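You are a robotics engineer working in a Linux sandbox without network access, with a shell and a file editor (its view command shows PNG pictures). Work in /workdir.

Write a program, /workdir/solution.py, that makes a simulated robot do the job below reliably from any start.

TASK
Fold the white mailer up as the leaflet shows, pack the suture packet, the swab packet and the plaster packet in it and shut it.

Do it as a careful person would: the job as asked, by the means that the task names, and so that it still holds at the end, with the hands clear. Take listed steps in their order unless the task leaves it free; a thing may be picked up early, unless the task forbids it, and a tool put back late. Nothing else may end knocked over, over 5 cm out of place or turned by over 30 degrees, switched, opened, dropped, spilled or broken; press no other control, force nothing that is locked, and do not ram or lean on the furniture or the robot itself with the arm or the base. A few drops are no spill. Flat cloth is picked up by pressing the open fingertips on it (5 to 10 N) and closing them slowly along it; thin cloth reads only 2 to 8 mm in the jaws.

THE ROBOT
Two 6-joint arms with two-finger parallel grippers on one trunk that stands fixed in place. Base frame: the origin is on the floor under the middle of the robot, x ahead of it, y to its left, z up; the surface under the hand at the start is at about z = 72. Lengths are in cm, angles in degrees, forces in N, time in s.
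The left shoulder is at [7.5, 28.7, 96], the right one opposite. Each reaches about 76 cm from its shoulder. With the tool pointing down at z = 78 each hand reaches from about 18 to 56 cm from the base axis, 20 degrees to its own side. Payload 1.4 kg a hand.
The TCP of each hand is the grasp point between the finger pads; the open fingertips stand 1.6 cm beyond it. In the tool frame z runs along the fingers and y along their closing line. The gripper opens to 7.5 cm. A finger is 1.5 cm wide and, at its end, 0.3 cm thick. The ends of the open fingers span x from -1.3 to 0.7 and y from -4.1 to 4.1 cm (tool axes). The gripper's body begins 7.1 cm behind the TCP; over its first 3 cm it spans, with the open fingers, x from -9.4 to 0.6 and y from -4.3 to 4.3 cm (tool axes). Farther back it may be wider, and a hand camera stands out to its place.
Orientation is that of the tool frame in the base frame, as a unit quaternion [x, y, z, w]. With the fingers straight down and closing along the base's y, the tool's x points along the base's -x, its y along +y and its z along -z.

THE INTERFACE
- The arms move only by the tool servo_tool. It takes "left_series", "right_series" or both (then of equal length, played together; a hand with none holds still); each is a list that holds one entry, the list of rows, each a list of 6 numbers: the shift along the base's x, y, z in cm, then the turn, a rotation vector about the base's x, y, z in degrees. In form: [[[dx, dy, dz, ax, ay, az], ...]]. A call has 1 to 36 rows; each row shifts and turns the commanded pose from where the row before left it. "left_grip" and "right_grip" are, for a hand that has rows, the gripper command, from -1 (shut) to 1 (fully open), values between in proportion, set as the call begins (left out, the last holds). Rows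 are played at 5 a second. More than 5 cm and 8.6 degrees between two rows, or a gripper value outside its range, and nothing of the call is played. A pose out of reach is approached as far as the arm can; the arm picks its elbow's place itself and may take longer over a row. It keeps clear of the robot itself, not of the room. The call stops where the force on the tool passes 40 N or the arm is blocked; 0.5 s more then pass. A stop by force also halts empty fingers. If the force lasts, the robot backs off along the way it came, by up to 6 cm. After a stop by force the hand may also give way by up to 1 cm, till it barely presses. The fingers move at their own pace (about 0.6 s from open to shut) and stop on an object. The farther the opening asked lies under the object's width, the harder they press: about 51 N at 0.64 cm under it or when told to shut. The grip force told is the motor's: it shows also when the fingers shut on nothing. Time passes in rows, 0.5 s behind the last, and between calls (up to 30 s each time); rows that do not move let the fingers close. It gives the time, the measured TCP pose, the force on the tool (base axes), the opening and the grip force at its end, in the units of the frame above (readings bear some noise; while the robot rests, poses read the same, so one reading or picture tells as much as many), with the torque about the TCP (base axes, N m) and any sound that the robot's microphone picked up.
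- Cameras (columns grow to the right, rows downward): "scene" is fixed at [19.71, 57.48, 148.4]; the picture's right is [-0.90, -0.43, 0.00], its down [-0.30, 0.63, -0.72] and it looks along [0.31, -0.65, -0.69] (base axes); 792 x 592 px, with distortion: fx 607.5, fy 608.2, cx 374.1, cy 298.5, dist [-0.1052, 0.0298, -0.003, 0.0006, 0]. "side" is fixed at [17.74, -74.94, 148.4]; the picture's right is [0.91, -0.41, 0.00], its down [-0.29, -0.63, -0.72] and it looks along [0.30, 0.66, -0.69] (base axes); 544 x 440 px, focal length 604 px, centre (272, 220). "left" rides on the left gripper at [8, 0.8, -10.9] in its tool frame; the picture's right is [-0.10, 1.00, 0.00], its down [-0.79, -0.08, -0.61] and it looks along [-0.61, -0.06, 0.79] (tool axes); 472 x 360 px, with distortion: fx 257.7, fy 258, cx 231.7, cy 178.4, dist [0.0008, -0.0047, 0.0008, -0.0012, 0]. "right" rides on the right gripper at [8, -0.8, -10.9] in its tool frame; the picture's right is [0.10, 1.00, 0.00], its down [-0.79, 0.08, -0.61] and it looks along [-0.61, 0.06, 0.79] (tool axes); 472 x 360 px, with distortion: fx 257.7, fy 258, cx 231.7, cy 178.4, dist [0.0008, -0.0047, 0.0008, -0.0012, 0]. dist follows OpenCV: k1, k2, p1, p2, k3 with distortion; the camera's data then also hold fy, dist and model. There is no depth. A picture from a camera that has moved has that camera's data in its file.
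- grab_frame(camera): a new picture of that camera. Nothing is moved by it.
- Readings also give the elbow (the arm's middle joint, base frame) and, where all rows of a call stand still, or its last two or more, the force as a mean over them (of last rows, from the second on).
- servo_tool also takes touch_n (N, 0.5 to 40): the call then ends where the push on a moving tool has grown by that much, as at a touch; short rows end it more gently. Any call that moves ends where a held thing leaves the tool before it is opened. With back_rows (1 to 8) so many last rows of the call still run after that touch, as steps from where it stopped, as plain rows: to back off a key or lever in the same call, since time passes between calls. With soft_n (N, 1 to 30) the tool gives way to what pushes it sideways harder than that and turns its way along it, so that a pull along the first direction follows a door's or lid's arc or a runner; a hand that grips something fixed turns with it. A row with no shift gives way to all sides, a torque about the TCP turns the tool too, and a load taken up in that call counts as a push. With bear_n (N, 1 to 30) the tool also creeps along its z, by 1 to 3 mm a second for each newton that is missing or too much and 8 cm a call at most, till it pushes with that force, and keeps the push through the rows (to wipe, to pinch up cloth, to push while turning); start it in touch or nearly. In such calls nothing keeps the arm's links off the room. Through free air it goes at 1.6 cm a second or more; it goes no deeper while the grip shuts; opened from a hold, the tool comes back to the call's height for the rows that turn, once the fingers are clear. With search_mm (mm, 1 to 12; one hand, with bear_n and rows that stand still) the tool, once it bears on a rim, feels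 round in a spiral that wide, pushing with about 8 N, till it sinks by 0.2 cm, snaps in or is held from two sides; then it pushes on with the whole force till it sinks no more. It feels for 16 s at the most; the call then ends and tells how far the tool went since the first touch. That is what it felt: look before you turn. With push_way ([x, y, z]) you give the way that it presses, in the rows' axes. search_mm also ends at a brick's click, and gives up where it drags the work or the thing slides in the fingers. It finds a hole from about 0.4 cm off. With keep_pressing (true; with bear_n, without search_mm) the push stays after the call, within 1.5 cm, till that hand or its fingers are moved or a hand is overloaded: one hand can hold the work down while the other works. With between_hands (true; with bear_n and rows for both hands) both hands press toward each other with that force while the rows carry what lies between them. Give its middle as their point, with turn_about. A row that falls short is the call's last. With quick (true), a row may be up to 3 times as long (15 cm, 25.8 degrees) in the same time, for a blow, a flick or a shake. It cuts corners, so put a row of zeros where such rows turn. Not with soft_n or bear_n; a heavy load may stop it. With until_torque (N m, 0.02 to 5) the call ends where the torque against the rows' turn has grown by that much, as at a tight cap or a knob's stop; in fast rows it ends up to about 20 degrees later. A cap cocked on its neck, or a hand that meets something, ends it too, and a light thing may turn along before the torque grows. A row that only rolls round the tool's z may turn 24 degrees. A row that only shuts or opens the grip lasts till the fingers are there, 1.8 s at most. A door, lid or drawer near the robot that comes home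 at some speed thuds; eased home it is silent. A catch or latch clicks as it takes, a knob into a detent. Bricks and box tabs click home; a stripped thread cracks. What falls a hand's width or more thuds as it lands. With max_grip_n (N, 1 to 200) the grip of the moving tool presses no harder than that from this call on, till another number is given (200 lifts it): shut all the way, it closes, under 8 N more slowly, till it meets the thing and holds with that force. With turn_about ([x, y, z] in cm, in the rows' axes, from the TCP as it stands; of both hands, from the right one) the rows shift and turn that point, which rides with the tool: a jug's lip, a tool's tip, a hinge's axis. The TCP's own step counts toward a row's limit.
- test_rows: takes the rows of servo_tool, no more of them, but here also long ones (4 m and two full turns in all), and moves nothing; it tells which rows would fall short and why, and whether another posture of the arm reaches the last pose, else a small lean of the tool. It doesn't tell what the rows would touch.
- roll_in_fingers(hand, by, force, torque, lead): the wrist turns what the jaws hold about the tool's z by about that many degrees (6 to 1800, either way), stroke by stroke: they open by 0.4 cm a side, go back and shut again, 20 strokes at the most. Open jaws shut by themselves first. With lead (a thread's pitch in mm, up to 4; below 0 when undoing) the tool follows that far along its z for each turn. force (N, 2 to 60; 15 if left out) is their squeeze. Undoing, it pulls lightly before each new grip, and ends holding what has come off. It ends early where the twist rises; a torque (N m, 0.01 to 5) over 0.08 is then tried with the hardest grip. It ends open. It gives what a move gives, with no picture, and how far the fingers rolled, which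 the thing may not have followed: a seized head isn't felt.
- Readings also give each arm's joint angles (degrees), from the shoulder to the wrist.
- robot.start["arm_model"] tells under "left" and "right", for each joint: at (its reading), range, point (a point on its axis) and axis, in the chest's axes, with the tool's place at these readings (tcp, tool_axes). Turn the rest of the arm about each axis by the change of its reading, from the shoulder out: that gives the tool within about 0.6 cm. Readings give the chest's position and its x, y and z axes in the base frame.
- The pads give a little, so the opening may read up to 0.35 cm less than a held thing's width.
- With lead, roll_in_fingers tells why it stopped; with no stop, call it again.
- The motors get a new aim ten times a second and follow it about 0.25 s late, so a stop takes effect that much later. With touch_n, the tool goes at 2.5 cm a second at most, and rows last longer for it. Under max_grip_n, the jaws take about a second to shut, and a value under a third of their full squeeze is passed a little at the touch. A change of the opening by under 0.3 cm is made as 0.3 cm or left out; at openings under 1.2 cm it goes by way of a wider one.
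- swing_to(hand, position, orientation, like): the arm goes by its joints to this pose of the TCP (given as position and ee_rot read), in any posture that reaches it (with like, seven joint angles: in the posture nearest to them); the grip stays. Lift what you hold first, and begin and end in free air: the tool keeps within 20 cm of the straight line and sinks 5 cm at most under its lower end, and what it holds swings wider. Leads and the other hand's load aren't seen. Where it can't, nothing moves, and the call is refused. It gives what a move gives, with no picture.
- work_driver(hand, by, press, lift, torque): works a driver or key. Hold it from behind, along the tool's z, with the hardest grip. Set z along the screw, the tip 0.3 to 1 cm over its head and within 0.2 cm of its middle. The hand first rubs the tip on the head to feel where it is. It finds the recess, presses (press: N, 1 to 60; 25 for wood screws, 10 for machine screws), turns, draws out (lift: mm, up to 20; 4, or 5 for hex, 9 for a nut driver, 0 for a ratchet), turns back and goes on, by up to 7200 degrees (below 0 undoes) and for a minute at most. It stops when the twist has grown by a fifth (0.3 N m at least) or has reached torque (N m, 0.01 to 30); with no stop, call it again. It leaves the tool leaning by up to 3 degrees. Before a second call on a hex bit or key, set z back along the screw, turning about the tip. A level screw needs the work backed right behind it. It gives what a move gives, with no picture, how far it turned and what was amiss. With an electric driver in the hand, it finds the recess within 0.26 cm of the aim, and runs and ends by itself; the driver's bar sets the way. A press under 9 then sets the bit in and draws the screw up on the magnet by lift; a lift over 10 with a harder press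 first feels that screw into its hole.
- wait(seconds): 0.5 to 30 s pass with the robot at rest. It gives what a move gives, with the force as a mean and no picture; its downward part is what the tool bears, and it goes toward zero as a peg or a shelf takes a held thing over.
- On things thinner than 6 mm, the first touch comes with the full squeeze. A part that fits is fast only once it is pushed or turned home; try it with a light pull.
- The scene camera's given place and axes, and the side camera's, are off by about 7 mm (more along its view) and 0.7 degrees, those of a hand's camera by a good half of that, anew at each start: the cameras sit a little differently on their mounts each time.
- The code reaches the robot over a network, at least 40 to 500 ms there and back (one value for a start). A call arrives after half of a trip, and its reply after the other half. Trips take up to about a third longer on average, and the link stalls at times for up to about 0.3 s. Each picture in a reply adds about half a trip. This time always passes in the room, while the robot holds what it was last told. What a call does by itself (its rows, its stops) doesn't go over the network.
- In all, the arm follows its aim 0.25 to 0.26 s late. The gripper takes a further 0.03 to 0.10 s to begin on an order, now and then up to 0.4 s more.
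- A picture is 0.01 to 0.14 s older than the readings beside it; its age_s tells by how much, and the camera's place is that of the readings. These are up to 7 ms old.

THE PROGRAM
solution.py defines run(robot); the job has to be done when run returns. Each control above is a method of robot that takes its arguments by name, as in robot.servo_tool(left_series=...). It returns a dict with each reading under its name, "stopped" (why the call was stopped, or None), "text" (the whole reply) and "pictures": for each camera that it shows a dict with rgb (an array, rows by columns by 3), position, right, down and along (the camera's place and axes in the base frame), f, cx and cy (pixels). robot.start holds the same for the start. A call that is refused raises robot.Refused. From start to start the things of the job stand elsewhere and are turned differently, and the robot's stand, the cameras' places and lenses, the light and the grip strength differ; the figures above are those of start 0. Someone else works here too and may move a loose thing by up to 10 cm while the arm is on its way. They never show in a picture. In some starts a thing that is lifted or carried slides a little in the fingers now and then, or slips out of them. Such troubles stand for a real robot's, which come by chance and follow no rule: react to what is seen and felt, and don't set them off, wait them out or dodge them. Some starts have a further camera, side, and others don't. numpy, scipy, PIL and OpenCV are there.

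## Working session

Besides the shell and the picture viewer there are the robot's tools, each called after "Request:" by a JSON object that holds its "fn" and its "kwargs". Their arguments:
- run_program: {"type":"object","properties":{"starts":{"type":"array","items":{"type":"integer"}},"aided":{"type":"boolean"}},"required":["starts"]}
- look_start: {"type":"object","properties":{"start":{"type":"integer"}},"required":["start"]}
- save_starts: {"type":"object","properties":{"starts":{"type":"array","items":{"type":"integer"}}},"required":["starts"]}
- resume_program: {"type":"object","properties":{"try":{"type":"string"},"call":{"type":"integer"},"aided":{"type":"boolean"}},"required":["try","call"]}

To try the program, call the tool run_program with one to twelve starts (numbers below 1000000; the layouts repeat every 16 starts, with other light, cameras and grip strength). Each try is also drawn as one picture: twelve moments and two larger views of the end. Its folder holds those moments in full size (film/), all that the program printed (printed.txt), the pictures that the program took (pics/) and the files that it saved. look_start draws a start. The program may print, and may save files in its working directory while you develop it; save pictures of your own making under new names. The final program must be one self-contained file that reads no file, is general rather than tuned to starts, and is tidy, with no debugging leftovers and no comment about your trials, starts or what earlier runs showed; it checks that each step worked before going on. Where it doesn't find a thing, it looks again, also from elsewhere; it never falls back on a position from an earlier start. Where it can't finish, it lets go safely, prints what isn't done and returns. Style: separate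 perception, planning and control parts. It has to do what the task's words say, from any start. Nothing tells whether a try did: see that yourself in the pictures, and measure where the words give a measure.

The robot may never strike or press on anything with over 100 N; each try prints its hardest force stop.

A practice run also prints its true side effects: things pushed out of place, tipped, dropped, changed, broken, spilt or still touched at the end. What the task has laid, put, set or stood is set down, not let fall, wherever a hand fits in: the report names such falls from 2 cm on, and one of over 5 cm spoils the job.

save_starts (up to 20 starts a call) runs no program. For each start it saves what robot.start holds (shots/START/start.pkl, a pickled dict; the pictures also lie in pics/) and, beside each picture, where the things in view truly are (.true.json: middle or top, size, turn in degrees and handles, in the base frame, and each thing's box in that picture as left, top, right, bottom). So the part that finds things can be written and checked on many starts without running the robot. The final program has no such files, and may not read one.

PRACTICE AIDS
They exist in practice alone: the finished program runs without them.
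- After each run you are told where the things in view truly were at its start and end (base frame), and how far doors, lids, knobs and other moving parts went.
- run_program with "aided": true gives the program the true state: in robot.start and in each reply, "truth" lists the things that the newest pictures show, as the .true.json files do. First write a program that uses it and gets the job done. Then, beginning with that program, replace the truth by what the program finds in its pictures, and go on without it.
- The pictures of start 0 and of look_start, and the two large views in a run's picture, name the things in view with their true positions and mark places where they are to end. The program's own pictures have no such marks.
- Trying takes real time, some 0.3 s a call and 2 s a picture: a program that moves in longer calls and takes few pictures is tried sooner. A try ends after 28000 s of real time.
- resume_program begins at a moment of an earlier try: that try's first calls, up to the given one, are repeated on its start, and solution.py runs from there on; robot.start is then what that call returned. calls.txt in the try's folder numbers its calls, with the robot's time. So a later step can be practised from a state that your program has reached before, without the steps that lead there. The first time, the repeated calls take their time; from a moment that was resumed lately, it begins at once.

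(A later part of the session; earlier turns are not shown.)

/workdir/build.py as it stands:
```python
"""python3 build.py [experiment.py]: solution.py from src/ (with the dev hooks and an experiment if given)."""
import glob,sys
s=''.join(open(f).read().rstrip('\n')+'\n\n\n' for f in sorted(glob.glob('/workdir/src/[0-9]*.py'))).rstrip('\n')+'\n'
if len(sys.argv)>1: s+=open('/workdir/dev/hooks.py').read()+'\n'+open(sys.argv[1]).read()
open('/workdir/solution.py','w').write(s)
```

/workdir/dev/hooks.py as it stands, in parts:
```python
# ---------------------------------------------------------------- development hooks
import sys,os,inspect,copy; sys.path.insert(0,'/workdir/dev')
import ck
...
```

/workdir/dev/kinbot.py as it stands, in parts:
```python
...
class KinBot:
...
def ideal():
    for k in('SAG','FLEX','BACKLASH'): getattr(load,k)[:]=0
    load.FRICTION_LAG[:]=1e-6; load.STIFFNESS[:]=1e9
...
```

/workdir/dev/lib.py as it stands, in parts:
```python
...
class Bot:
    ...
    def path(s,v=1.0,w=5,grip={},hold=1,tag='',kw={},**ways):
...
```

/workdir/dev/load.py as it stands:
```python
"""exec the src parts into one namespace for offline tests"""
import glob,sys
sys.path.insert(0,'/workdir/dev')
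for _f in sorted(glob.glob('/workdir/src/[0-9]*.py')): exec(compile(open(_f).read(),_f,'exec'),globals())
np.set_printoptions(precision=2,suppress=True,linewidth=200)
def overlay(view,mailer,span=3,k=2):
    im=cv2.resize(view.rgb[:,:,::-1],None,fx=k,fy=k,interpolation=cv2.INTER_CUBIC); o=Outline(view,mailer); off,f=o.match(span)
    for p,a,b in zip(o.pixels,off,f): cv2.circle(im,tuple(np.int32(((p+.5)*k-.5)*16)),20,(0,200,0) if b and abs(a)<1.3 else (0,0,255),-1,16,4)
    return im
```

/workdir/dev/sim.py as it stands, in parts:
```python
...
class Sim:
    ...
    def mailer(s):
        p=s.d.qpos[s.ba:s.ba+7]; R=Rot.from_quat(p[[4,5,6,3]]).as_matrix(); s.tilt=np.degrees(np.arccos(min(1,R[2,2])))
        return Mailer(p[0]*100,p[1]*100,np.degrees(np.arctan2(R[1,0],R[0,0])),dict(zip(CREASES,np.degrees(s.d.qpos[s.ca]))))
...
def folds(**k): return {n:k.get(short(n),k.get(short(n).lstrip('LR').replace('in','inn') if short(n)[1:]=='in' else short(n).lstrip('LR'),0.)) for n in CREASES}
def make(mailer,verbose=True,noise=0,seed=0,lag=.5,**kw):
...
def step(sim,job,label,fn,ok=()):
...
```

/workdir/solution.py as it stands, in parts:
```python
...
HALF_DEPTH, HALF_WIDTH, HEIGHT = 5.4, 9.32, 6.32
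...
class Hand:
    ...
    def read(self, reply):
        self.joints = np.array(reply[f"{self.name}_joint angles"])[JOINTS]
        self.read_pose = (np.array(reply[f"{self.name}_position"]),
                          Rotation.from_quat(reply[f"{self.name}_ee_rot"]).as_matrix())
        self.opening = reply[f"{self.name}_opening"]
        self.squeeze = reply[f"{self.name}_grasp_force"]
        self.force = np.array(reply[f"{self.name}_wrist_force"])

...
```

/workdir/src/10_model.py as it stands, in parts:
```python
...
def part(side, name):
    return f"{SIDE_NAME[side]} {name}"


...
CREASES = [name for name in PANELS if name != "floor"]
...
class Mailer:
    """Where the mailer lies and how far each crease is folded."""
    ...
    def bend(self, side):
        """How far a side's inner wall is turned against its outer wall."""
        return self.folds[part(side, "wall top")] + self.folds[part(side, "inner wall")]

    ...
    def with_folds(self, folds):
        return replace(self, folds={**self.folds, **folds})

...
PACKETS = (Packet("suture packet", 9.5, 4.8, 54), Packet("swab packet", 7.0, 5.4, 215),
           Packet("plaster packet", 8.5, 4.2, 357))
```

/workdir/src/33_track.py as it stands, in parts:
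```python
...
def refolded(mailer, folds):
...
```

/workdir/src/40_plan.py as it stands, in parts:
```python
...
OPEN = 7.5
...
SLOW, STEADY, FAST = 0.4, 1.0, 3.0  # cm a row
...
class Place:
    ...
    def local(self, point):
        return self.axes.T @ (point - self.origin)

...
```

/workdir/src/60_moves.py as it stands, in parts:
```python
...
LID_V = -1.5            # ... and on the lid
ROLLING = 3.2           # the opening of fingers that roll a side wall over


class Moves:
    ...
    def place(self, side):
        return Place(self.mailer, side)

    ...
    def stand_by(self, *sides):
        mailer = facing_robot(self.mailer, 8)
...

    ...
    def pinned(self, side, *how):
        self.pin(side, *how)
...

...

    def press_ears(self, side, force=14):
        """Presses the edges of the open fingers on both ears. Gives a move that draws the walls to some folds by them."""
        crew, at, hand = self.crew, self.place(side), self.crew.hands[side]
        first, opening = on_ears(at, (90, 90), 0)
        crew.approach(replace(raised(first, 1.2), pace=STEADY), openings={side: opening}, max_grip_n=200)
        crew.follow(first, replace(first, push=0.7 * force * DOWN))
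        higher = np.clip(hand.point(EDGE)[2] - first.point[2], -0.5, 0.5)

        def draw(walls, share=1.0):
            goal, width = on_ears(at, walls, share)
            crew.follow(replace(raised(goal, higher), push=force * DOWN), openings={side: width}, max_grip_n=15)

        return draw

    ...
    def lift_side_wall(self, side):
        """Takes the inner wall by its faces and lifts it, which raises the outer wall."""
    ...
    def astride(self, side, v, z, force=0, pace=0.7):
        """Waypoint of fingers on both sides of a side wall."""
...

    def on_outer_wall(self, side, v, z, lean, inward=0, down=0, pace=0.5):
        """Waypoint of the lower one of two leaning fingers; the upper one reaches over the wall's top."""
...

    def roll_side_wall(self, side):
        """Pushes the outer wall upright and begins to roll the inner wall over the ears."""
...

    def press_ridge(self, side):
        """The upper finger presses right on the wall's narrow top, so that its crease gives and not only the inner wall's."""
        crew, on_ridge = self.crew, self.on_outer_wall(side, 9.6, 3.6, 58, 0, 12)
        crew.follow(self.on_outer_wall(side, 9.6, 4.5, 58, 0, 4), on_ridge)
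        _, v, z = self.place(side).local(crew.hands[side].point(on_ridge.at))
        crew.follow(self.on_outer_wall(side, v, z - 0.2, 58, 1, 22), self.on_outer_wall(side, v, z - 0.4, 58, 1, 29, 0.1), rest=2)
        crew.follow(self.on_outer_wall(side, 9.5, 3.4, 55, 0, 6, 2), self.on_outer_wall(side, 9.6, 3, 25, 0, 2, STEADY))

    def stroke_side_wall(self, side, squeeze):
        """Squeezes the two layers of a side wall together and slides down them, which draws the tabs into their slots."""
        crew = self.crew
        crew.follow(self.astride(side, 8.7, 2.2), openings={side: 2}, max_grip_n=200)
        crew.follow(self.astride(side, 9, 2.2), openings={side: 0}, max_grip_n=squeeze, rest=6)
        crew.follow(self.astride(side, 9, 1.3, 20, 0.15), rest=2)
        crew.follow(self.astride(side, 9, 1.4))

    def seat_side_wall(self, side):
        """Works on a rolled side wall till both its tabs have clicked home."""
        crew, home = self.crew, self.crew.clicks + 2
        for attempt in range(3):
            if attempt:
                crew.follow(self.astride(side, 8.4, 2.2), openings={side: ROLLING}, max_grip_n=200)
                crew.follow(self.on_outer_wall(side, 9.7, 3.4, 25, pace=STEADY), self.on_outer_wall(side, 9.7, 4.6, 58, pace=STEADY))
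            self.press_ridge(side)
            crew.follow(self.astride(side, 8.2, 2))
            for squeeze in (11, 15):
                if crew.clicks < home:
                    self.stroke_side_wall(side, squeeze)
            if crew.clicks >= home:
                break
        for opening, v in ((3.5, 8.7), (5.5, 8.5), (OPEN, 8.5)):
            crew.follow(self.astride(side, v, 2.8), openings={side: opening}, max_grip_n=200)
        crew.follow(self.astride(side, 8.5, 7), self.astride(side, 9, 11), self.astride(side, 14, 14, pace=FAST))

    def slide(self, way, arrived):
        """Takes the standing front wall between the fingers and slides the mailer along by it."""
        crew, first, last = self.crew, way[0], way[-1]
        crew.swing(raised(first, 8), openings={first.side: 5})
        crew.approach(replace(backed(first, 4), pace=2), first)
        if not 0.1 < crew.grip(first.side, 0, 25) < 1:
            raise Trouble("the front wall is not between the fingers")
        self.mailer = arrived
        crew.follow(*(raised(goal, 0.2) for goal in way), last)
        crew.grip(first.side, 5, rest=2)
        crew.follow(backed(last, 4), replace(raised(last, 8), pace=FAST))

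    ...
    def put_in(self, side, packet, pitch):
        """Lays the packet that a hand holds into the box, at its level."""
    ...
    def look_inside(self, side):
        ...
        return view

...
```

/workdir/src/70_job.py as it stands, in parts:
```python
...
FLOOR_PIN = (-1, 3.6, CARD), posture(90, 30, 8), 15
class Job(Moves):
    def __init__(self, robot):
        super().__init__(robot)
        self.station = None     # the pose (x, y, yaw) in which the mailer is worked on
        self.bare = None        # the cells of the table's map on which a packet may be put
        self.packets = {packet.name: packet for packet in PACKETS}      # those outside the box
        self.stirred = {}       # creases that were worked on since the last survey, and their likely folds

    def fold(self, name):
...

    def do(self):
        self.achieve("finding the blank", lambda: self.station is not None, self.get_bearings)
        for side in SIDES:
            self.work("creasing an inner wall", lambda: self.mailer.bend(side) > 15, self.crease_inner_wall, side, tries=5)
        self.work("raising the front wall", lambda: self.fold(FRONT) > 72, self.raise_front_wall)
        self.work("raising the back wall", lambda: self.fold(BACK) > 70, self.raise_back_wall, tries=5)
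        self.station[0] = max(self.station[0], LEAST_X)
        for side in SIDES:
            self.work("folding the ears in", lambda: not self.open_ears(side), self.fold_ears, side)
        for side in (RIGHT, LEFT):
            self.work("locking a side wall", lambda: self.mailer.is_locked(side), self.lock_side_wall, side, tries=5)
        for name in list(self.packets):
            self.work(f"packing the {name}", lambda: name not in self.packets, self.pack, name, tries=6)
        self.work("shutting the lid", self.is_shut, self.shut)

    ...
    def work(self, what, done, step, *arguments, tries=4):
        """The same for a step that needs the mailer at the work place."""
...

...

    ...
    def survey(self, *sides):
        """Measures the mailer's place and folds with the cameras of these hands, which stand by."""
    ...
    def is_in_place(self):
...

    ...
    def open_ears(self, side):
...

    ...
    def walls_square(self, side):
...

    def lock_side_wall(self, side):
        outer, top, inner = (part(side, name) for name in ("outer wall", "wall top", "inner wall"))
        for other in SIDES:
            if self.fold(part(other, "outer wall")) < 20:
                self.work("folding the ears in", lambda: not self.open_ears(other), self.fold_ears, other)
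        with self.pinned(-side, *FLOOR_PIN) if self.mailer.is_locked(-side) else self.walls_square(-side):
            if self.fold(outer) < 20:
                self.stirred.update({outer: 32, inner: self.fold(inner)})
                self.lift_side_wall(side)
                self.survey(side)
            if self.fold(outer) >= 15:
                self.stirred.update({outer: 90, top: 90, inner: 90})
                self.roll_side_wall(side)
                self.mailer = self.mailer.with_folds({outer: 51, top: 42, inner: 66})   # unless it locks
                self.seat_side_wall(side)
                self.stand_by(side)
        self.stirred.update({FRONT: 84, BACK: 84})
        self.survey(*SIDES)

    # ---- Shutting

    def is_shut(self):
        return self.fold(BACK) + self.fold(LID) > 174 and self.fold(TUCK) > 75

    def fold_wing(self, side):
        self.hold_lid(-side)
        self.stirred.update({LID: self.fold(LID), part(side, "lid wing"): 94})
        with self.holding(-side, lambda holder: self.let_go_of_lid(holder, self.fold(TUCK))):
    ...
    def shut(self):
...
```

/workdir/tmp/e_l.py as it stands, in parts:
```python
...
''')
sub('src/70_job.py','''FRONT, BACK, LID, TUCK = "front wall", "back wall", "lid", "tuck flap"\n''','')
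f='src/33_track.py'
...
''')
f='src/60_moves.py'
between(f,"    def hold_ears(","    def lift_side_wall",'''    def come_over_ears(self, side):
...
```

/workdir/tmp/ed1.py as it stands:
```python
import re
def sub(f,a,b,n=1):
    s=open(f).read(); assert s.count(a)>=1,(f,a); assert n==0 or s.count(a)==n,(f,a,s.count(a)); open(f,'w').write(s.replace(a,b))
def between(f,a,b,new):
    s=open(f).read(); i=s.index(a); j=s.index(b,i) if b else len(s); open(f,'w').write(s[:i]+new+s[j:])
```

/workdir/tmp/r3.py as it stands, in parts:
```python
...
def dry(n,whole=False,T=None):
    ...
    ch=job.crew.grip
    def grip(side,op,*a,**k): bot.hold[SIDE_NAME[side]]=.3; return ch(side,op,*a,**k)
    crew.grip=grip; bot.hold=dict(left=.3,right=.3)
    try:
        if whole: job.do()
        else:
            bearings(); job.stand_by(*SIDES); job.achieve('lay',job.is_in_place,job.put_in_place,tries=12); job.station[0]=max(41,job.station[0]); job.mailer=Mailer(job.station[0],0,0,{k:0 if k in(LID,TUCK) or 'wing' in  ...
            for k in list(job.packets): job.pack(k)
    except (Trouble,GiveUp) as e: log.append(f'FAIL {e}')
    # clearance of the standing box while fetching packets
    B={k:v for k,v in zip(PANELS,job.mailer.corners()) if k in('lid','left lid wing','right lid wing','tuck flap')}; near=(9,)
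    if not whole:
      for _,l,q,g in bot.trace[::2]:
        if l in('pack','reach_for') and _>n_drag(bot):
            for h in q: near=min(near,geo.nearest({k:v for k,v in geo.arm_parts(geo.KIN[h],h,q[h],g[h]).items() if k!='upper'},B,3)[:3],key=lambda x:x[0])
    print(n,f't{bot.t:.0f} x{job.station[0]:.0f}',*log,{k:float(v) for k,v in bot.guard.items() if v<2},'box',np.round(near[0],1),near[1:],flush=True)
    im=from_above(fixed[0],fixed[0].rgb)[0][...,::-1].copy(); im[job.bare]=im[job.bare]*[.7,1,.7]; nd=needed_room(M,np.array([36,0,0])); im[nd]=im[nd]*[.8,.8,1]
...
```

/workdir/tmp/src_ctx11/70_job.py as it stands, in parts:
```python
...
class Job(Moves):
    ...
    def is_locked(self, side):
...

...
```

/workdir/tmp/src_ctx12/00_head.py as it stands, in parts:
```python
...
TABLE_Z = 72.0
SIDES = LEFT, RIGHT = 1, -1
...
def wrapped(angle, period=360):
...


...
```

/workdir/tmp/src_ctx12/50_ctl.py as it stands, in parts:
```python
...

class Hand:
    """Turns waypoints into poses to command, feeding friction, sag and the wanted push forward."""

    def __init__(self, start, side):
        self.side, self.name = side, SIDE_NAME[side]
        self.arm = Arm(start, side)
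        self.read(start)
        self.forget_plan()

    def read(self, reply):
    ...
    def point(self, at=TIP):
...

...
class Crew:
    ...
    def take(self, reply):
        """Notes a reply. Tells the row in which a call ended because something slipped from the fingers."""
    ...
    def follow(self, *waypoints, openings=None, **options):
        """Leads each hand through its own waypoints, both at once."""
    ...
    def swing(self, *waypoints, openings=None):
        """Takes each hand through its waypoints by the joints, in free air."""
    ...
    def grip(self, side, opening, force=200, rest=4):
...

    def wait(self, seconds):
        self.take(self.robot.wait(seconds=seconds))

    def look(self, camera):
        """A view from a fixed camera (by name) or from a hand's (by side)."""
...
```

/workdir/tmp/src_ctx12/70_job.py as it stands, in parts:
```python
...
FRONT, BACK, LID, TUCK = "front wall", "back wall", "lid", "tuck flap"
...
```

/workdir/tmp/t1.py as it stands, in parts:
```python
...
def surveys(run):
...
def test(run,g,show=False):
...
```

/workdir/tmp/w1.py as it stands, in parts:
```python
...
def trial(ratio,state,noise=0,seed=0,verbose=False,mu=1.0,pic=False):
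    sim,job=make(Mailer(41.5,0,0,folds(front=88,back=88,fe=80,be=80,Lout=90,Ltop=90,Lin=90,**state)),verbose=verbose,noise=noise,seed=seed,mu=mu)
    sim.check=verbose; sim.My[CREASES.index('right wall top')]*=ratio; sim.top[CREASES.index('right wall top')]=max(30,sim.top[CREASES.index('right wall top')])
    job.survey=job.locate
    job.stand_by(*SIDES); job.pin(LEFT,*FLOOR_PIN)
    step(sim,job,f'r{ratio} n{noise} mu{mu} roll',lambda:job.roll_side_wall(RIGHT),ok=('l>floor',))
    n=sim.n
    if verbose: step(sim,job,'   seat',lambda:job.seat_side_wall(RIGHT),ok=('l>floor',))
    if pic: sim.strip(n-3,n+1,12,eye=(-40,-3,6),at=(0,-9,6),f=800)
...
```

```bash
cd /workdir && cat > tmp/ed30.py <<'E'
from ed1 import *
f='src/50_ctl.py'
sub(f,'''    def wait(self, seconds):
        self.take(self.robot.wait(seconds=seconds))

''','''    def squeeze(self, side, width, force):
        """Grips a springy thing that gives way to about this width, and no harder than with this force."""
        for _ in range(3):
            self.grip(side, width + 0.6, rest=1)
            self.grip(side, width - force / GRIP_STIFFNESS)
            excess = self.hands[side].squeeze - force
            if abs(excess) < 2:
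                break
            width += np.clip(excess / GRIP_STIFFNESS, -0.12, 0.12)

''')
sub(f,'''class Hand:
''','''GRIP_STIFFNESS = 75     # N for each cm that the opening asked for lies under a held thing's width


class Hand:
''')
f='src/60_moves.py'
sub(f,'def press_ears(self, side, force=14):','def press_ears(self, side, force=19):')
between(f,'    def press_ridge(self, side):','    def slide(self','''    def press_ridge(self, side):
        """The upper finger presses right on the wall's narrow top, so that its crease gives and not only the inner wall's."""
        crew, on_ridge = self.crew, self.on_outer_wall(side, 9.6, 3.6, 58, 0, 12)
        crew.follow(self.on_outer_wall(side, 9.6, 4.5, 58, 0, 6), on_ridge)
        _, v, z = self.place(side).local(crew.hands[side].point(on_ridge.at))
        crew.follow(self.on_outer_wall(side, v, z - 0.4, 58, 1.5, 29), rest=2)
        crew.follow(self.on_outer_wall(side, 9.5, 3.4, 55, 0, 6, 2), self.on_outer_wall(side, 9.6, 3, 25, 0, 2, STEADY))

    def stroke_side_wall(self, side, squeeze):
        """Squeezes the two layers of a side wall together and slides down them, which draws the tabs into their slots."""
        crew = self.crew
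        crew.follow(self.astride(side, 8.7, 1.6), openings={side: 2})
        crew.follow(self.astride(side, 9, 1.6), openings={side: 1.5})
        crew.squeeze(side, DOUBLE_WALL, squeeze)
        crew.follow(self.astride(side, 9, 1.3, 2 * squeeze), rest=3)
        crew.follow(self.astride(side, 9, crew.hands[side].point()[2] - TABLE_Z, 5))

    def seat_side_wall(self, side):
        """Works on a rolled side wall till its tabs click home. Tells whether both did."""
        crew, home = self.crew, self.crew.clicks + 2
        for attempt in range(3):
            if attempt:
                crew.follow(self.astride(side, 8.4, 2.2), openings={side: ROLLING})
                crew.follow(self.on_outer_wall(side, 9.6, 3.4, 25, 1, pace=STEADY), self.on_outer_wall(side, 9.4, 5, 58, 2, pace=STEADY))
            self.press_ridge(side)
            crew.follow(self.astride(side, 8.2, 1.6))
            for squeeze in (11, 14):
                if crew.clicks < home:
                    self.stroke_side_wall(side, squeeze)
            if crew.clicks >= home:
                break
        for opening, v in ((3.5, 8.7), (5.5, 8.5), (OPEN, 8.5)):
            crew.follow(self.astride(side, v, 2.8), openings={side: opening})
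        crew.follow(self.astride(side, 8.5, 7), self.astride(side, 9, 11), self.astride(side, 14, 14, pace=FAST))
        return crew.clicks >= home

''')
sub(f,'''ROLLING = 3.2           # the opening of fingers that roll a side wall over
''','''ROLLING = 3.2           # the opening of fingers that roll a side wall over
DOUBLE_WALL = 0.94      # the thickness of a rolled side wall
''')
f='src/70_job.py'
sub(f,'''lambda: self.mailer.is_locked(side), self.lock_side_wall, side, tries=5)''','''lambda: self.is_seated(side), self.lock_side_wall, side, tries=6)''')
sub(f,'''        self.stirred = {}       # creases''','''        self.doubts = dict.fromkeys(SIDES, 3)       # goes that a side wall gets while its tabs aren't heard to click
        self.stirred = {}       # creases''')
between(f,'    def lock_side_wall(self, side):','    # ---- Shutting','''    def raise_side_wall(self, side):
        with self.pinned(-side, *FLOOR_PIN):
            self.stirred.update({part(side, "outer wall"): 32, part(side, "inner wall"): self.mailer.bend(side)})
            self.lift_side_wall(side)
        self.survey(*SIDES)

    def is_seated(self, side):
        return self.mailer.is_locked(side) and self.doubts[side] <= 0

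    def lock_side_wall(self, side):
        outer, top, inner = (part(side, name) for name in ("outer wall", "wall top", "inner wall"))
        for other in SIDES:
            if self.fold(part(other, "outer wall")) < 20:
                self.work("folding the ears in", lambda: not self.open_ears(other), self.fold_ears, other)
        self.work("raising a side wall", lambda: self.fold(outer) > 18, self.raise_side_wall, side)
        with self.pinned(-side, *FLOOR_PIN) if self.mailer.is_locked(-side) else self.walls_square(-side):
            self.stirred.update({outer: 90, top: 90, inner: 90})
            self.roll_side_wall(side)
            self.mailer = self.mailer.with_folds({outer: 51, top: 42, inner: 66})   # unless it locks
            self.doubts[side] -= 3 if self.seat_side_wall(side) else 1
            self.stand_by(side)
        self.stirred.update({FRONT: 84, BACK: 84})
        self.survey(*SIDES)

''')
E
PYTHONPATH=tmp python3 tmp/ed30.py && grep -n 'crew.wait\|\.wait(' src/* ; cat dev/kinbot.py | head -60; cat src/33_track.py
```

```text
"""Kinematic stand-in: no physics, checks reach and guard distances, records the hands' hulls."""
import pickle
from load import *
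import load,geo
class KinBot:
    class Refused(Exception): pass
    def __init__(s,n=10,check=True):
        s.st=pickle.load(open(f'/workdir/shots/{n}/start.pkl','rb')); s.arm={h:Arm(s.st,g) for h,g in(('left',1),('right',-1))}
        s.q={h:np.array(s.st[h+'_joint angles'])[JOINTS] for h in s.arm}; s.cmd={h:a.pose(s.q[h]) for h,a in s.arm.items()}; s.g=dict(left=7.5,right=7.5); s.hold=dict(left=0,right=0)
        s.t=0; s.n=0; s.check=check; s.trace=[]; s.guard={}; s.label=''; s.start=dict(s.st,**s.reply())
    def reply(s,**more):
        r=dict(stopped=None,t=s.t,**more)
        for h,a in s.arm.items():
            p,R=a.pose(s.q[h]); r.update({h+'_position':p,h+'_ee_rot':Rotation.from_matrix(R).as_quat(),h+'_joint angles':np.insert(s.q[h],2,0),h+'_opening':max(s.g[h],s.hold[h]),h+'_wrist_force':np.zeros(3),h+'_grasp_force':10})
        return r
    def servo_tool(s,max_grip_n=None,**a):
        s.n+=1; H=[h for h in s.arm if h+'_series' in a]; n=len(a[H[0]+'_series'][0]); more={}; s.t+=n/5+.8
        for h in H:
            if h+'_grip' in a: s.g[h]=(a[h+'_grip']+1)*3.75
        for i in range(n):
            for h in H:
                r=np.array(a[h+'_series'][0][i]); s.cmd[h]=s.cmd[h][0]+r[:3],rotation(r[3:])@s.cmd[h][1]
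                q=s.arm[h].solve(*s.cmd[h],s.q[h],np.zeros(3),s.arm[h].limits+[[-2],[2]])
                if q is None: more['out of reach']=1
                else: s.q[h]=q
            s.trace.append((s.n,s.label,dict(s.q),{h:max(s.g[h],s.hold[h]) for h in s.g}))
            if s.check and (i%3==0 or i==n-1):
                A={h:geo.arm_parts(geo.KIN[h],h,s.q[h],s.g[h]) for h in s.q}
                for w in [geo.nearest(A['left'],A['right'],3)]+[geo.nearest({h[0]+k:v for k,v in A[h].items() if k!='upper'},{'beam':geo.BEAM},3) for h in H]:
                    if w[1]: k=(s.label,w[1],w[2]); s.guard[k]=min(s.guard.get(k,9),round(w[0],1))
        return s.reply(**more)
    def wait(s,seconds): s.t+=seconds; return s.reply()
def ideal():
    for k in('SAG','FLEX','BACKLASH'): getattr(load,k)[:]=0
    load.FRICTION_LAG[:]=1e-6; load.STIFFNESS[:]=1e9
def low_shapes(bot,z=2.6):
    "xy hulls of the parts of the hands under z"
    out=[]
    for n,label,q,g in bot.trace:
        for h in q:
            p,R=bot.arm[h].pose(q[h])
            if p[2]>72+14: continue
            for k,v in geo.arm_parts(geo.KIN[h],h,q[h],g[h]).items():
                d=v[:,2]-72-z
                if d.min()<0:
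                    a,b=v[d<0],v[d>=0]; pts=[a]
                    if len(b): t=((72+z-a[:,2])[:,None]/(b[None,:,2]-a[:,None,2]))[...,None]; pts.append((a[:,None]+t*(b[None]-a[:,None])).reshape(-1,3))
                    out.append((label,np.vstack(pts)))
    return out
# ======================================================================================
# Perception: following the mailer as it is folded
# ======================================================================================

DIRECTIONS = 24
# How far each kind of crease may stand folded, and in what steps that is searched.
FOLD_RANGES = {"front wall": (120, 3), "back wall": (110, 2), "lid": (100, 2), "tuck flap": (130, 4), "ear": (110, 4),
               "outer wall": (100, 3), "inner wall": (185, 4), "lid wing": (130, 4)}
FLAPS = [name for name in CREASES if not name.endswith("top")]


class Evidence:
    """For each pixel and direction: how much more a view shows an edge there than round about."""

    def __init__(self, view, tolerance):
        slope = np.array(np.gradient(view.grey)[::-1])
        size, angle = np.hypot(*slope), np.arctan2(-slope[1], -slope[0])
        grid = np.float32(np.indices(size.shape)[::-1])
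        ahead, behind = (cv2.remap(size, *(grid + way * slope / (size + 1e-6)), cv2.INTER_LINEAR) for way in (1, -1))
        faint = max(2.5 * np.median(size[view.blocked == 0]), 3.5)
        ridges = (size >= ahead) * (size > behind) * size ** 3 / (size ** 3 + faint ** 3) * (view.blocked == 0)
        signed = [ridges * np.maximum(np.cos(angle - way), 0) ** 16 for way in np.arange(DIRECTIONS) * 2 * np.pi / DIRECTIONS]
        either = [one + other for one, other in zip(signed, signed[DIRECTIONS // 2:])]
        self.view, self.maps = view, []
        for image in np.float32(signed + either):
            near, around = (2.5 * tolerance * cv2.GaussianBlur(image, (0, 0), width) for width in (tolerance, 3 * tolerance))
            self.maps.append(np.minimum(near, 1) - 0.5 * np.minimum(around, 1) - 0.2)
        self.maps = np.array(self.maps) * (view.blocked == 0)

    def score(self, outline, pixels=None):
        """How well the edges of an outline are borne out, at its own pixels or at other sets of them."""
        pixels = outline.pixels if pixels is None else pixels
        way = np.int32(np.rint(np.arctan2(*outline.across.T[::-1]) * DIRECTIONS / 2 / np.pi))
        which = np.where(outline.lit, way % DIRECTIONS, DIRECTIONS + way % (DIRECTIONS // 2))
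        shown = self.view.shows(pixels)
        columns, rows = np.moveaxis(np.int32(np.rint(pixels * shown[..., None])), -1, 0)
        return (self.maps[which, rows, columns] * shown) @ outline.weights()


def merit(evidence, mailer):
    return sum(seen.score(Outline(seen.view, mailer, 2)) for seen in evidence)


def search_place(evidence, mailer, reach, step, unsure=()):
    """The mailer moved, within a reach (cm, degrees), to where its edges are borne out best. Near is favoured."""
    shifts = np.array([(x, y, 0) for x, y in product(steps(-reach[0], reach[0], step[0]), repeat=2)])
    sure, places = ~CARRIED[:, [name in unsure for name in CREASES]].any(1), []
    for turn in steps(-reach[1], reach[1], step[1]):
        total = -6 * np.log1p((shifts ** 2).sum(1) + (turn / 4) ** 2)
        for seen in evidence:
            outline = Outline(seen.view, mailer.moved_to(*mailer.pose + [0, 0, turn]), 2)
            outline.length *= np.where(sure[outline.panel], 1, 0.15)
            total += seen.score(outline, seen.view.project(outline.points + shifts[:, None]))
        places.append((total.max(), *mailer.pose + shifts[total.argmax()] + [0, 0, turn]))
    return mailer.moved_to(*max(places)[1:])


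def whole_fold(mailer, flap):
    """A flap's fold. An inner wall shares its bend with the narrow top that it hangs on."""
    return mailer.folds[flap] + (mailer.folds[PANELS[flap].parent] if flap.endswith("inner wall") else 0)


def refolded(mailer, folds):
    for flap, fold in folds.items():
        top = {PANELS[flap].parent: 0.55 * max(fold - 25, 0)} if flap.endswith("inner wall") else {}
        mailer = mailer.with_folds({**top, flap: fold - sum(top.values())})
    fixed = mailer.fixed_folds()
    held = {wall: np.clip(mailer.folds[wall], 80, 92) for wall in (FRONT, BACK) if fixed}
    return mailer.with_folds({**fixed, **held})


def search_folds(evidence, mailer, flaps, likely, pull, reach=200, coarse=1):
    """The mailer with these flaps at the folds that are borne out best. Those of the likely mailers are favoured."""
    def choices(flap):
        most, step = next(limits for kind, limits in FOLD_RANGES.items() if flap.endswith(kind))
        now = whole_fold(mailer, flap)
        return steps(max(now - reach, -3), min(now + reach, most), coarse * step)

    def worth(folds):
        off = np.linalg.norm(expected - folds, axis=1).min()
        return merit(evidence, refolded(mailer, dict(zip(flaps, folds)))) - pull * np.log1p((off / 8) ** 2)

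    expected = np.array([[whole_fold(one, flap) for flap in flaps] for one in likely])
    return refolded(mailer, dict(zip(flaps, max([*expected, *product(*map(choices, flaps))], key=worth))))


def search_flap(evidence, mailer, flap, likely, pull):
    """The same for one flap over its whole range. An outer wall is searched together with its inner wall."""
    if not flap.endswith("outer wall"):
        return search_folds(evidence, mailer, [flap], likely, pull)
    pair = [flap, flap.replace("outer", "inner")]
    mailer = search_folds(evidence, mailer, pair, likely, pull, coarse=2.5)
    for each in pair:
        mailer = search_folds(evidence, mailer, [each], likely, pull, reach=12)
    return mailer


def fit_mailer(evidence, mailer, before, stirred):
    """Searches and fits the place and folds of a mailer that is roughly known."""
    def refined(mailer, spans):
        folds = [0 if name in mailer.fixed_folds() else 8 if name in stirred else 3 if mailer.folds[name] > 5 else 1
                 for name in CREASES]
        return fit_edges([seen.view for seen in evidence], mailer, spans, (0.5, 1.5), folds, (0.06, 0.12))

    likely = [mailer, before]
    for flap in sorted(FLAPS, key=lambda flap: "outer" not in flap):
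        if flap in stirred and ("outer" in flap or flap not in mailer.fixed_folds()):
            mailer = search_flap(evidence, mailer, flap, likely, 5)
    fit = refined(mailer, (4, 3))
    mailer = fit.mailer
    for flap in FLAPS if len(evidence) > 1 else ():
        own, carried = np.array(list(PANELS)) == flap, CARRIED[:, CREASES.index(flap)]
        found = min((fit.support[panels].sum() + 3) / (fit.expected[panels].sum() + 1) for panels in (own, carried))
        if flap not in mailer.fixed_folds():
            if found < 0.55:
                mailer = search_flap(evidence, mailer, flap, [mailer], 10)
            elif found < 0.85 and mailer.folds[flap] > 5:
                mailer = search_folds(evidence, mailer, [flap], [mailer], 8, reach=15)
        elif found < 0.4 and "outer" in flap:
            mailer = search_flap(evidence, mailer, flap, [mailer], 10)
    return refined(mailer, (3, 2))


def track_mailer(views, before, stirred):
    """Finds the mailer anew; `stirred` holds the likely folds of the creases that were worked on."""
    guess = before.with_folds({**{name: 0.0 for name, fold in before.folds.items() if fold < 4}, **stirred})
    evidence, fits = [Evidence(view, 1.3) for view in views], []

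    def beginnings():
        yield search_place(evidence, guess, (2.1, 6), (0.3, 1.5), stirred), stirred
        yield guess, stirred
        if len(views) > 1:
            rough, loose = [Evidence(view, 3) for view in views], [name for name in FLAPS if guess.folds[name] > 5]
            far = [search_place(rough, mailer, (13, 36), (0.7, 3)) for mailer in [guess] + [before] * bool(stirred)]
            if guess.folds["back wall"] < 20:
                far += [guess.moved_to(*find_blank(view).mailer.pose) for view in views]
            yield search_place(evidence, max(far, key=partial(merit, rough)), (0.9, 3), (0.3, 1)), [*stirred, *loose]
            yield search_place(evidence, fits[0].mailer, (0.9, 3), (0.3, 1)), [*stirred, *loose]

    for mailer, unsure in beginnings():
        fits.append(fit_mailer(evidence, mailer, before, unsure))
        fits.sort(key=lambda fit: -merit(evidence, fit.mailer))
        if fits[0].share > 0.7:
            break
    return fits[0]
```

```bash
cd /workdir && python3 - <<'E'
import sys; sys.path.insert(0,'tmp')
from ed1 import *
sub('src/70_job.py','''            self.stirred.update({part(side, "outer wall"): 32, part(side, "inner wall"): self.mailer.bend(side)})''','''            self.stirred.update({part(side, "outer wall"): 32, part(side, "inner wall"): self.fold(part(side, "inner wall"))})''')
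E
cat > tmp/w2.py <<'E'
import sys; sys.path.insert(0,'/workdir/dev')
from sim import *
sim,job=make(Mailer(41.5,0,0,folds(front=68,back=60,fe=78,be=78,Lin=14,Rin=14)),verbose=False)
job.survey=job.locate; job.stand_by(*SIDES)
step(sim,job,'raise',lambda:job.raise_side_wall(RIGHT))
sim,job=make(Mailer(41.5,0,0,folds(front=88,back=88,fe=80,be=80,Lout=90,Ltop=90,Lin=90,Rout=32,Rtop=2,Rin=20)),verbose=False)
job.survey=job.locate; job.stand_by(*SIDES)
step(sim,job,'lock',lambda:job.lock_side_wall(RIGHT))
E
cat > tmp/r4.py <<'E'
import sys; sys.path.insert(0,'/workdir/dev')
from kinbot import *
ideal()
for pose in eval(sys.argv[1]):
    bot=KinBot(3); job=Job(bot); crew=job.crew; crew.look=lambda c:None; job.is_in_place=lambda:True
    job.mailer=Mailer(*pose,{k:0 if k in(LID,TUCK) or 'wing' in k else 90 for k in CREASES}); job.station=np.array(pose)
    def survey(*s): job.mailer=refolded(job.mailer.with_folds(job.stirred),{}); job.stirred={}
    job.survey=survey; job.check_hold=lambda *a:0; bot.hold=dict(left=.3,right=.3)
    crew.swing(*map(parked,SIDES)); job.stand_by(*SIDES); log=[]
    try:
        for side in SIDES:
            for pitch in (0,25): bot.label='put'; job.put_in(side,PACKETS[0],pitch); job.look_inside(side); job.stand_by(side)
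        bot.label='shut'; job.shut()
    except (Trouble,GiveUp) as e: log.append(f'FAIL {e}')
    print(pose,*log,{k:float(v) for k,v in bot.guard.items() if v<1.5},flush=True)
E
(timeout 500 python3 tmp/w2.py &  timeout 550 python3 tmp/r4.py '[(40,0,0),(40,5,12),(40,-5,12),(40,5,-12),(40,-5,-12),(46,5,12),(46,-5,12),(46,5,-12),(46,-5,-12)]'; wait) 2>&1 | cut -c1-420
```

```text
(40, 0, 0) {}
(40, 5, 12) {}
raise [2-14] t38 box 41.5 -0.1 -0 Rout=33(0..68) Rin=14(14..34) | l>floor:12@9 r>Rin:9@9
lock [2-90] t147 box 41.5 -0.2 0 Rfe=90(80..91) Rbe=90(80..91) Rout=90(31..90) Rtop=90(2..92) Rin=90(20..142) | l>floor:14@15 r>Rin:36@9 r>Rout:17@12 r>front:3@84 r>Rtop:33@35 G:cam-beam=1.1@30 click
(40, -5, 12) {}
(40, 5, -12) {}
(40, -5, -12) {}
folding a wing in: the right hand can't reach [52.  2. 92.]
folding a wing in: the right hand can't reach [52.  2. 92.]
folding a wing in: the right hand can't reach [52.  2. 92.]
folding a wing in: the right hand can't reach [52.  2. 92.]
(46, 5, 12) FAIL folding a wing in {}
folding the tuck flap: the left hand can't reach [50. -2. 90.]
(46, -5, 12) {}
(46, 5, -12) {}
folding a wing in: the left hand can't reach [54. 13. 85.]
folding a wing in: the left hand can't reach [52. -2. 92.]
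folding a wing in: the left hand can't reach [52. -2. 92.]
folding a wing in: the left hand can't reach [52. -2. 92.]
folding a wing in: the left hand can't reach [52. -2. 92.]
(46, -5, -12) FAIL folding a wing in {}
```

```bash
cd /workdir && cat > tmp/w2.py <<'E'
import sys; sys.path.insert(0,'/workdir/dev')
from sim import *
sim,job=make(Mailer(41.5,0,0,folds(front=88,back=88,fe=80,be=80,Lout=90,Ltop=90,Lin=90,Rout=32,Rtop=2,Rin=20)),verbose=True)
sim.check=False; sim.top[CREASES.index('right wall top')]=30
job.survey=job.locate; job.stand_by(*SIDES)
job.lock_side_wall(RIGHT)
E
(timeout 500 python3 tmp/w2.py | sed -E 's/box [0-9.]+ [-0-9.]+ [-0-9.]+ //; s/l\.f[ab][0-9]>floor:[0-9.]+//g' | cut -c1-130 | sed -n '4,36p' &  timeout 550 python3 tmp/r4.py '[(44,4,10),(44,-4,10),(44,4,-10),(44,-4,-10)]'; wait) 2>&1
```

```text
(44, 4, 10) {}
(44, -4, 10) {}
6 t17 |  |   
7 t22 | Rfe=92 Rbe=92 Rout=90 Rtop=15 Rin=32 |   r.fa0>Rin:2.5 r.fb0>Rout:9.8 
8 t23 | Rbe=90 Rtop=21 Rin=45 |   r.fa0>Rin:9.3 r.fb0>Rout:16.8 
9 t25 | front=88 Rfe=89 Rout=84 Rtop=80 Rin=50 |   r.fa0>Rin:21.6 r.fb0>Rout:13.5 
10 t28 | Rout=90 Rin=58 |   r.fa0>Rin:21.5 r.fa1>Rin:1.1 r.fb0>Rout:3.8 
11 t30 | Rtop=87 Rin=66 |   r.fa0>Rin:3.6 r.fb0>Rout:4.3 r.fb1>Rout:1.6 r.fb2>Rout:0.7 
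12 t31 | Rin=82 |   r.fa0>Rin:1.5 r.fb2>Rout:2.5 r.fb1>Rout:1.3 
13 t32 | Rtop=85 Rin=88 |   r.fa0>Rin:1.4 r.fb1>Rout:1.1 r.fb2>Rout:1.1 
14 t33 |  |   r.fa0>Rin:1.4 r.fb1>Rout:0.7 r.fb2>Rout:1.2 
15 t35 | Rtop=90 Rin=90 |   r.fa0>Rin:0.4 r.fa1>Rin:2.9 r.fa2>Rin:2.8 r.fb1>Rout:3.4 r.fb2>Rout:3.7 click
16 t35 |  |   
17 t37 |  |   r.fa0>Rin:0.5 r.fa1>Rin:3.6 r.fa2>Rin:4.5 r.fb0>Rout:0.7 r.fb1>Rout:6.4 r.fb2>Rout:4.1 
18 t38 |  |   
19 t39 |  |   r.fa0>Rin:0.6 r.fa1>Rin:4.0 r.fa2>Rin:5.2 r.fb0>Rout:1.3 r.fb1>Rout:7.2 r.fb2>Rout:4.6 
20 t41 |  |   r.fa0>Rin:1.2 r.fa1>Rin:7.1 r.fa2>Rin:8.1 r.fb0>Rout:1.9 r.fb1>Rout:11.0 r.fb2>Rout:6.2 
21 t43 |  |   r.fa0>Rin:1.1 r.fa1>Rin:4.4 r.fa2>Rin:5.3 r.fb0>Rout:1.0 r.fb1>Rout:5.7 r.fb2>Rout:7.5 
22 t43 |  |   
23 t44 |  |   
24 t45 |  |   
25 t47 |  |   r.fa0>Rin:0.6 r.fa1>Rin:3.4 r.fa2>Rin:3.5 r.fb1>Rout:3.9 r.fb2>Rout:3.8 
26 t48 |  |   
27 t49 |  |   r.fa0>Rin:0.9 r.fa1>Rin:4.9 r.fa2>Rin:5.0 r.fb0>Rout:0.6 r.fb1>Rout:5.3 r.fb2>Rout:6.4 
28 t50 |  |   
29 t52 |  |   r.fa0>Rin:1.2 r.fa1>Rin:5.5 r.fa2>Rin:5.7 r.fb0>Rout:0.9 r.fb1>Rout:5.8 r.fb2>Rout:5.7 
30 t54 |  |   r.fa0>Rin:1.6 r.fa1>Rin:8.8 r.fa2>Rin:12.8 r.fb0>Rout:1.7 r.fb1>Rout:12.2 r.fb2>Rout:12.2 
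31 t55 |  |   r.fa0>Rin:0.7 r.fa1>Rin:4.5 r.fa2>Rin:9.7 r.fb0>Rout:1.7 r.fb1>Rout:9.0 r.fb2>Rout:9.0 
32 t56 | front=85 |   
33 t60 |  |   r.fb0>Rout:4.0 
34 t62 |  |   r.fa0>Rtop:12.6 
35 t63 |  |   r.fa0>Rtop:28.5 r.fb0>Rout:7.4 
36 t66 |  |   r.fa0>Rtop:26.9 r.fb0>Rout:3.1 r.fa0>Rin:3.8 
37 t69 |  |   
38 t70 |  |   
(44, 4, -10) {}
(44, -4, -10) {}
```

```bash
cd /workdir && python3 - <<'E'
import sys; sys.path.insert(0,'tmp')
from ed1 import *
between('src/70_job.py','    def is_in_place(self):','    def put_in_place','''    def is_in_place(self):
        """The side walls are locked in a narrower range of places than the rest of the work needs."""
        x, y, yaw = self.mailer.pose - self.station
        slack = 1.7 if all(map(self.is_seated, SIDES)) else 1
        return self.fold(FRONT) > 55 and -1 < x < 1.6 * slack and abs(y) < 2.5 * slack and abs(wrapped(yaw)) < 5.5 * slack

''')
E
grep -c SEEN runs/050_*/log.txt | tr '\n' ' '; grep -H 'WRONG\|LOST' runs/050_start{16,17,18,24,25,27,28,29,30}/log.txt | sed 's/runs.050_start//; s/.log.txt//' | cut -c1-150
```

```text
runs/050_start16/log.txt:36 runs/050_start17/log.txt:48 runs/050_start18/log.txt:42 runs/050_start20/log.txt:13 runs/050_start21/log.txt:21 runs/050_start22/log.txt:19 runs/050_start24/log.txt:41 runs/050_start25/log.txt:38 runs/050_start27/log.txt:34 runs/050_start28/log.txt:40 runs/050_start29/log.txt:34 runs/050_start30/log.txt:35 16:302 SEEN 2v 7.6s 0.88/573 d -0.19 0.03 0.6 Lfe79-4 Rfe90-9 Rbe90-9 Rin179-42 WRONG 
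17:374 SEEN 2v 10.7s 0.83/678 d -0.12 -0.07 -0.0 Rbe90+4 Rin179-80 WRONG 
17:410 SEEN 2v 25.0s 0.71/541 d 0.14 0.16 0.4 Lbe80-5 Lin108-66 WRONG 
18:286 SEEN 2v 12.9s 0.83/715 d 0.06 0.05 -0.6 Rin110-71 WRONG 
18:294 SEEN 1v 2.0s 0.73/282 d 0.09 -0.02 0.0 back89+15 WRONG 
24:341 SEEN 2v 9.3s 0.87/598 d -0.14 0.00 -0.4 Rfe90-7 Rbe90-9 Rin179-51 WRONG 
24:595 SEEN 2v 26.5s 0.72/651 d 0.00 0.28 -0.5 Lin179-44 WRONG 
25:171 SEEN 1v 0.7s 0.96/330 d 0.09 0.16 -0.3 Rin22+30 WRONG 
27:204 SEEN 1v 1.1s 0.76/427 d 0.00 -0.08 0.2 back62+18 WRONG 
27:320 SEEN 1v 5.9s 0.63/238 d -0.03 0.41 -0.2 front82+8 back82+8 lid-0+15 WRONG 
27:373 SEEN 2v 63.8s 0.70/625 d 0.03 -0.17 0.1 Lfe80+28 Lbe80-16 Lwing0+4 WRONG 
27:429 SEEN 2v 62.9s 0.68/680 d 0.02 -0.18 0.6 tuck0+9 Lfe80+26 Lbe80+15 Lout51-4 Rwing0-4 WRONG 
28:93 SEEN 2v 2.1s 0.80/748 d -0.04 0.05 0.4 front21+30 WRONG 
28:359 SEEN 2v 8.6s 0.87/616 d -0.11 -0.06 0.8 Lfe90-8 Lbe90-9 Lin179-46 WRONG 
29:150 SEEN 1v 0.8s 0.88/358 d 0.09 0.14 -0.7 Rin22+38 WRONG 
29:329 SEEN 1v 6.1s 0.68/242 d 0.10 -0.28 -0.3 front85+5 back82+8 lid-1+24 Lfe79-5 Lin21+5 WRONG 
29:445 SEEN 2v 19.1s 0.72/527 d 0.03 -0.83 -0.7 lid-1+16 Lfe80+12 Lbe80-10 Lout51-6 Lin113+5 WRONG 
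30:374 SEEN 2v 9.9s 0.85/567 d -0.14 0.06 -0.0 Rfe90-6 Rbe90-10 Rin179-51 WRONG 
30:439 SEEN 2v 55.7s 0.66/629 d -0.00 -0.85 0.0 Lfe80+21 Lout51-6 Rwing0+5 WRONG 
30:570 SEEN 2v 26.5s 0.74/579 d 0.06 -0.20 0.9 Lfe89-4 Lbe89-11 Lout90-4 Lin179-46 Rfe90+11 Rout90+5 Rin179-58 WRONG 
30:612 SEEN 2v 43.5s 0.67/685 d -0.03 0.18 0.2 Lfe89-4 Lbe89-6 Lin179-44 Lwing0-4 WRONG 
```

```bash
cd /workdir && sed -i 's/>1750/>1900/' dev/e8.py && python3 build.py dev/e8.py && python3 -c "import ast;ast.parse(open('solution.py').read())" && cat tmp/t1.py
```

```text
from tk import *
def surveys(run):
    "groups of hand views taken together"
    out=[]
    for v in views(run):
        if v[1] not in SIDES or (len(v)>7 and 'survey' not in v[7]): continue
        if out and v[0]==out[-1][-1][0]+1 and v[1]!=out[-1][-1][1]: out[-1].append(v)
        else: out.append([v])
    return out
def test(run,g,show=False):
    V=[v[2] for v in g]; T=g[-1][3]; B=g[0][4]; st=g[0][6]; ages=g[-1][8]
    t=time.time(); fit=track_mailer(V,B,st); t=time.time()-t; M=fit.mailer
    d=(M.origin-T.origin)@about_z(T.yaw); err={n:M.folds[n]-T.folds[n] for n in CREASES if 'top' not in n}
    for s in SIDES: err[part(s,'inner wall')]=M.bend(s)-T.bend(s)
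    bad=' '.join(f"{''.join(w[0] for w in n.split())}{T.folds[n]:.0f}{e:+.0f}{'?' if ages[n]>2 else ''}" for n,e in err.items() if abs(e)>3)
    print(f"{g[0][0]} {''.join('LR'[v[1]<0] for v in g)} {t:.1f}s {fit.share:.2f}/{fit.expected.sum():.0f} d {d[0]:.2f} {d[1]:.2f} {wrapped(M.yaw-T.yaw):.1f} mv {np.linalg.norm(B.origin-T.origin):.1f} {wrapped(B.yaw-T.yaw):.0f} | {bad}",flush=True)
    return fit
if __name__=='__main__':
    for g in surveys(sys.argv[1]):
        if len(sys.argv)<3 or int(sys.argv[2])<=g[0][0]<=int(sys.argv[3]): test(sys.argv[1],g)
```

```bash
cd /workdir/tmp && cat > t9.py <<'E'
from t1 import *
import re
for run in sys.argv[1:]:
    L=[int(l.split()[0]) for l in open(f'/workdir/runs/{run}/log.txt') if 'WRONG' in l or 'LOST' in l]
    for g in surveys(run):
        if any(g[0][0]<=n<=g[0][0]+9 for n in L) and any(abs(g[-1][0]-n)<=0 for n in L): print(run[-2:],end=' '); test(run,g)
E
nohup python3 t9.py 050_start{16,17,18,24,25,27,28,29,30} > t9.out 2>&1 &
```

```text
(no output)
```

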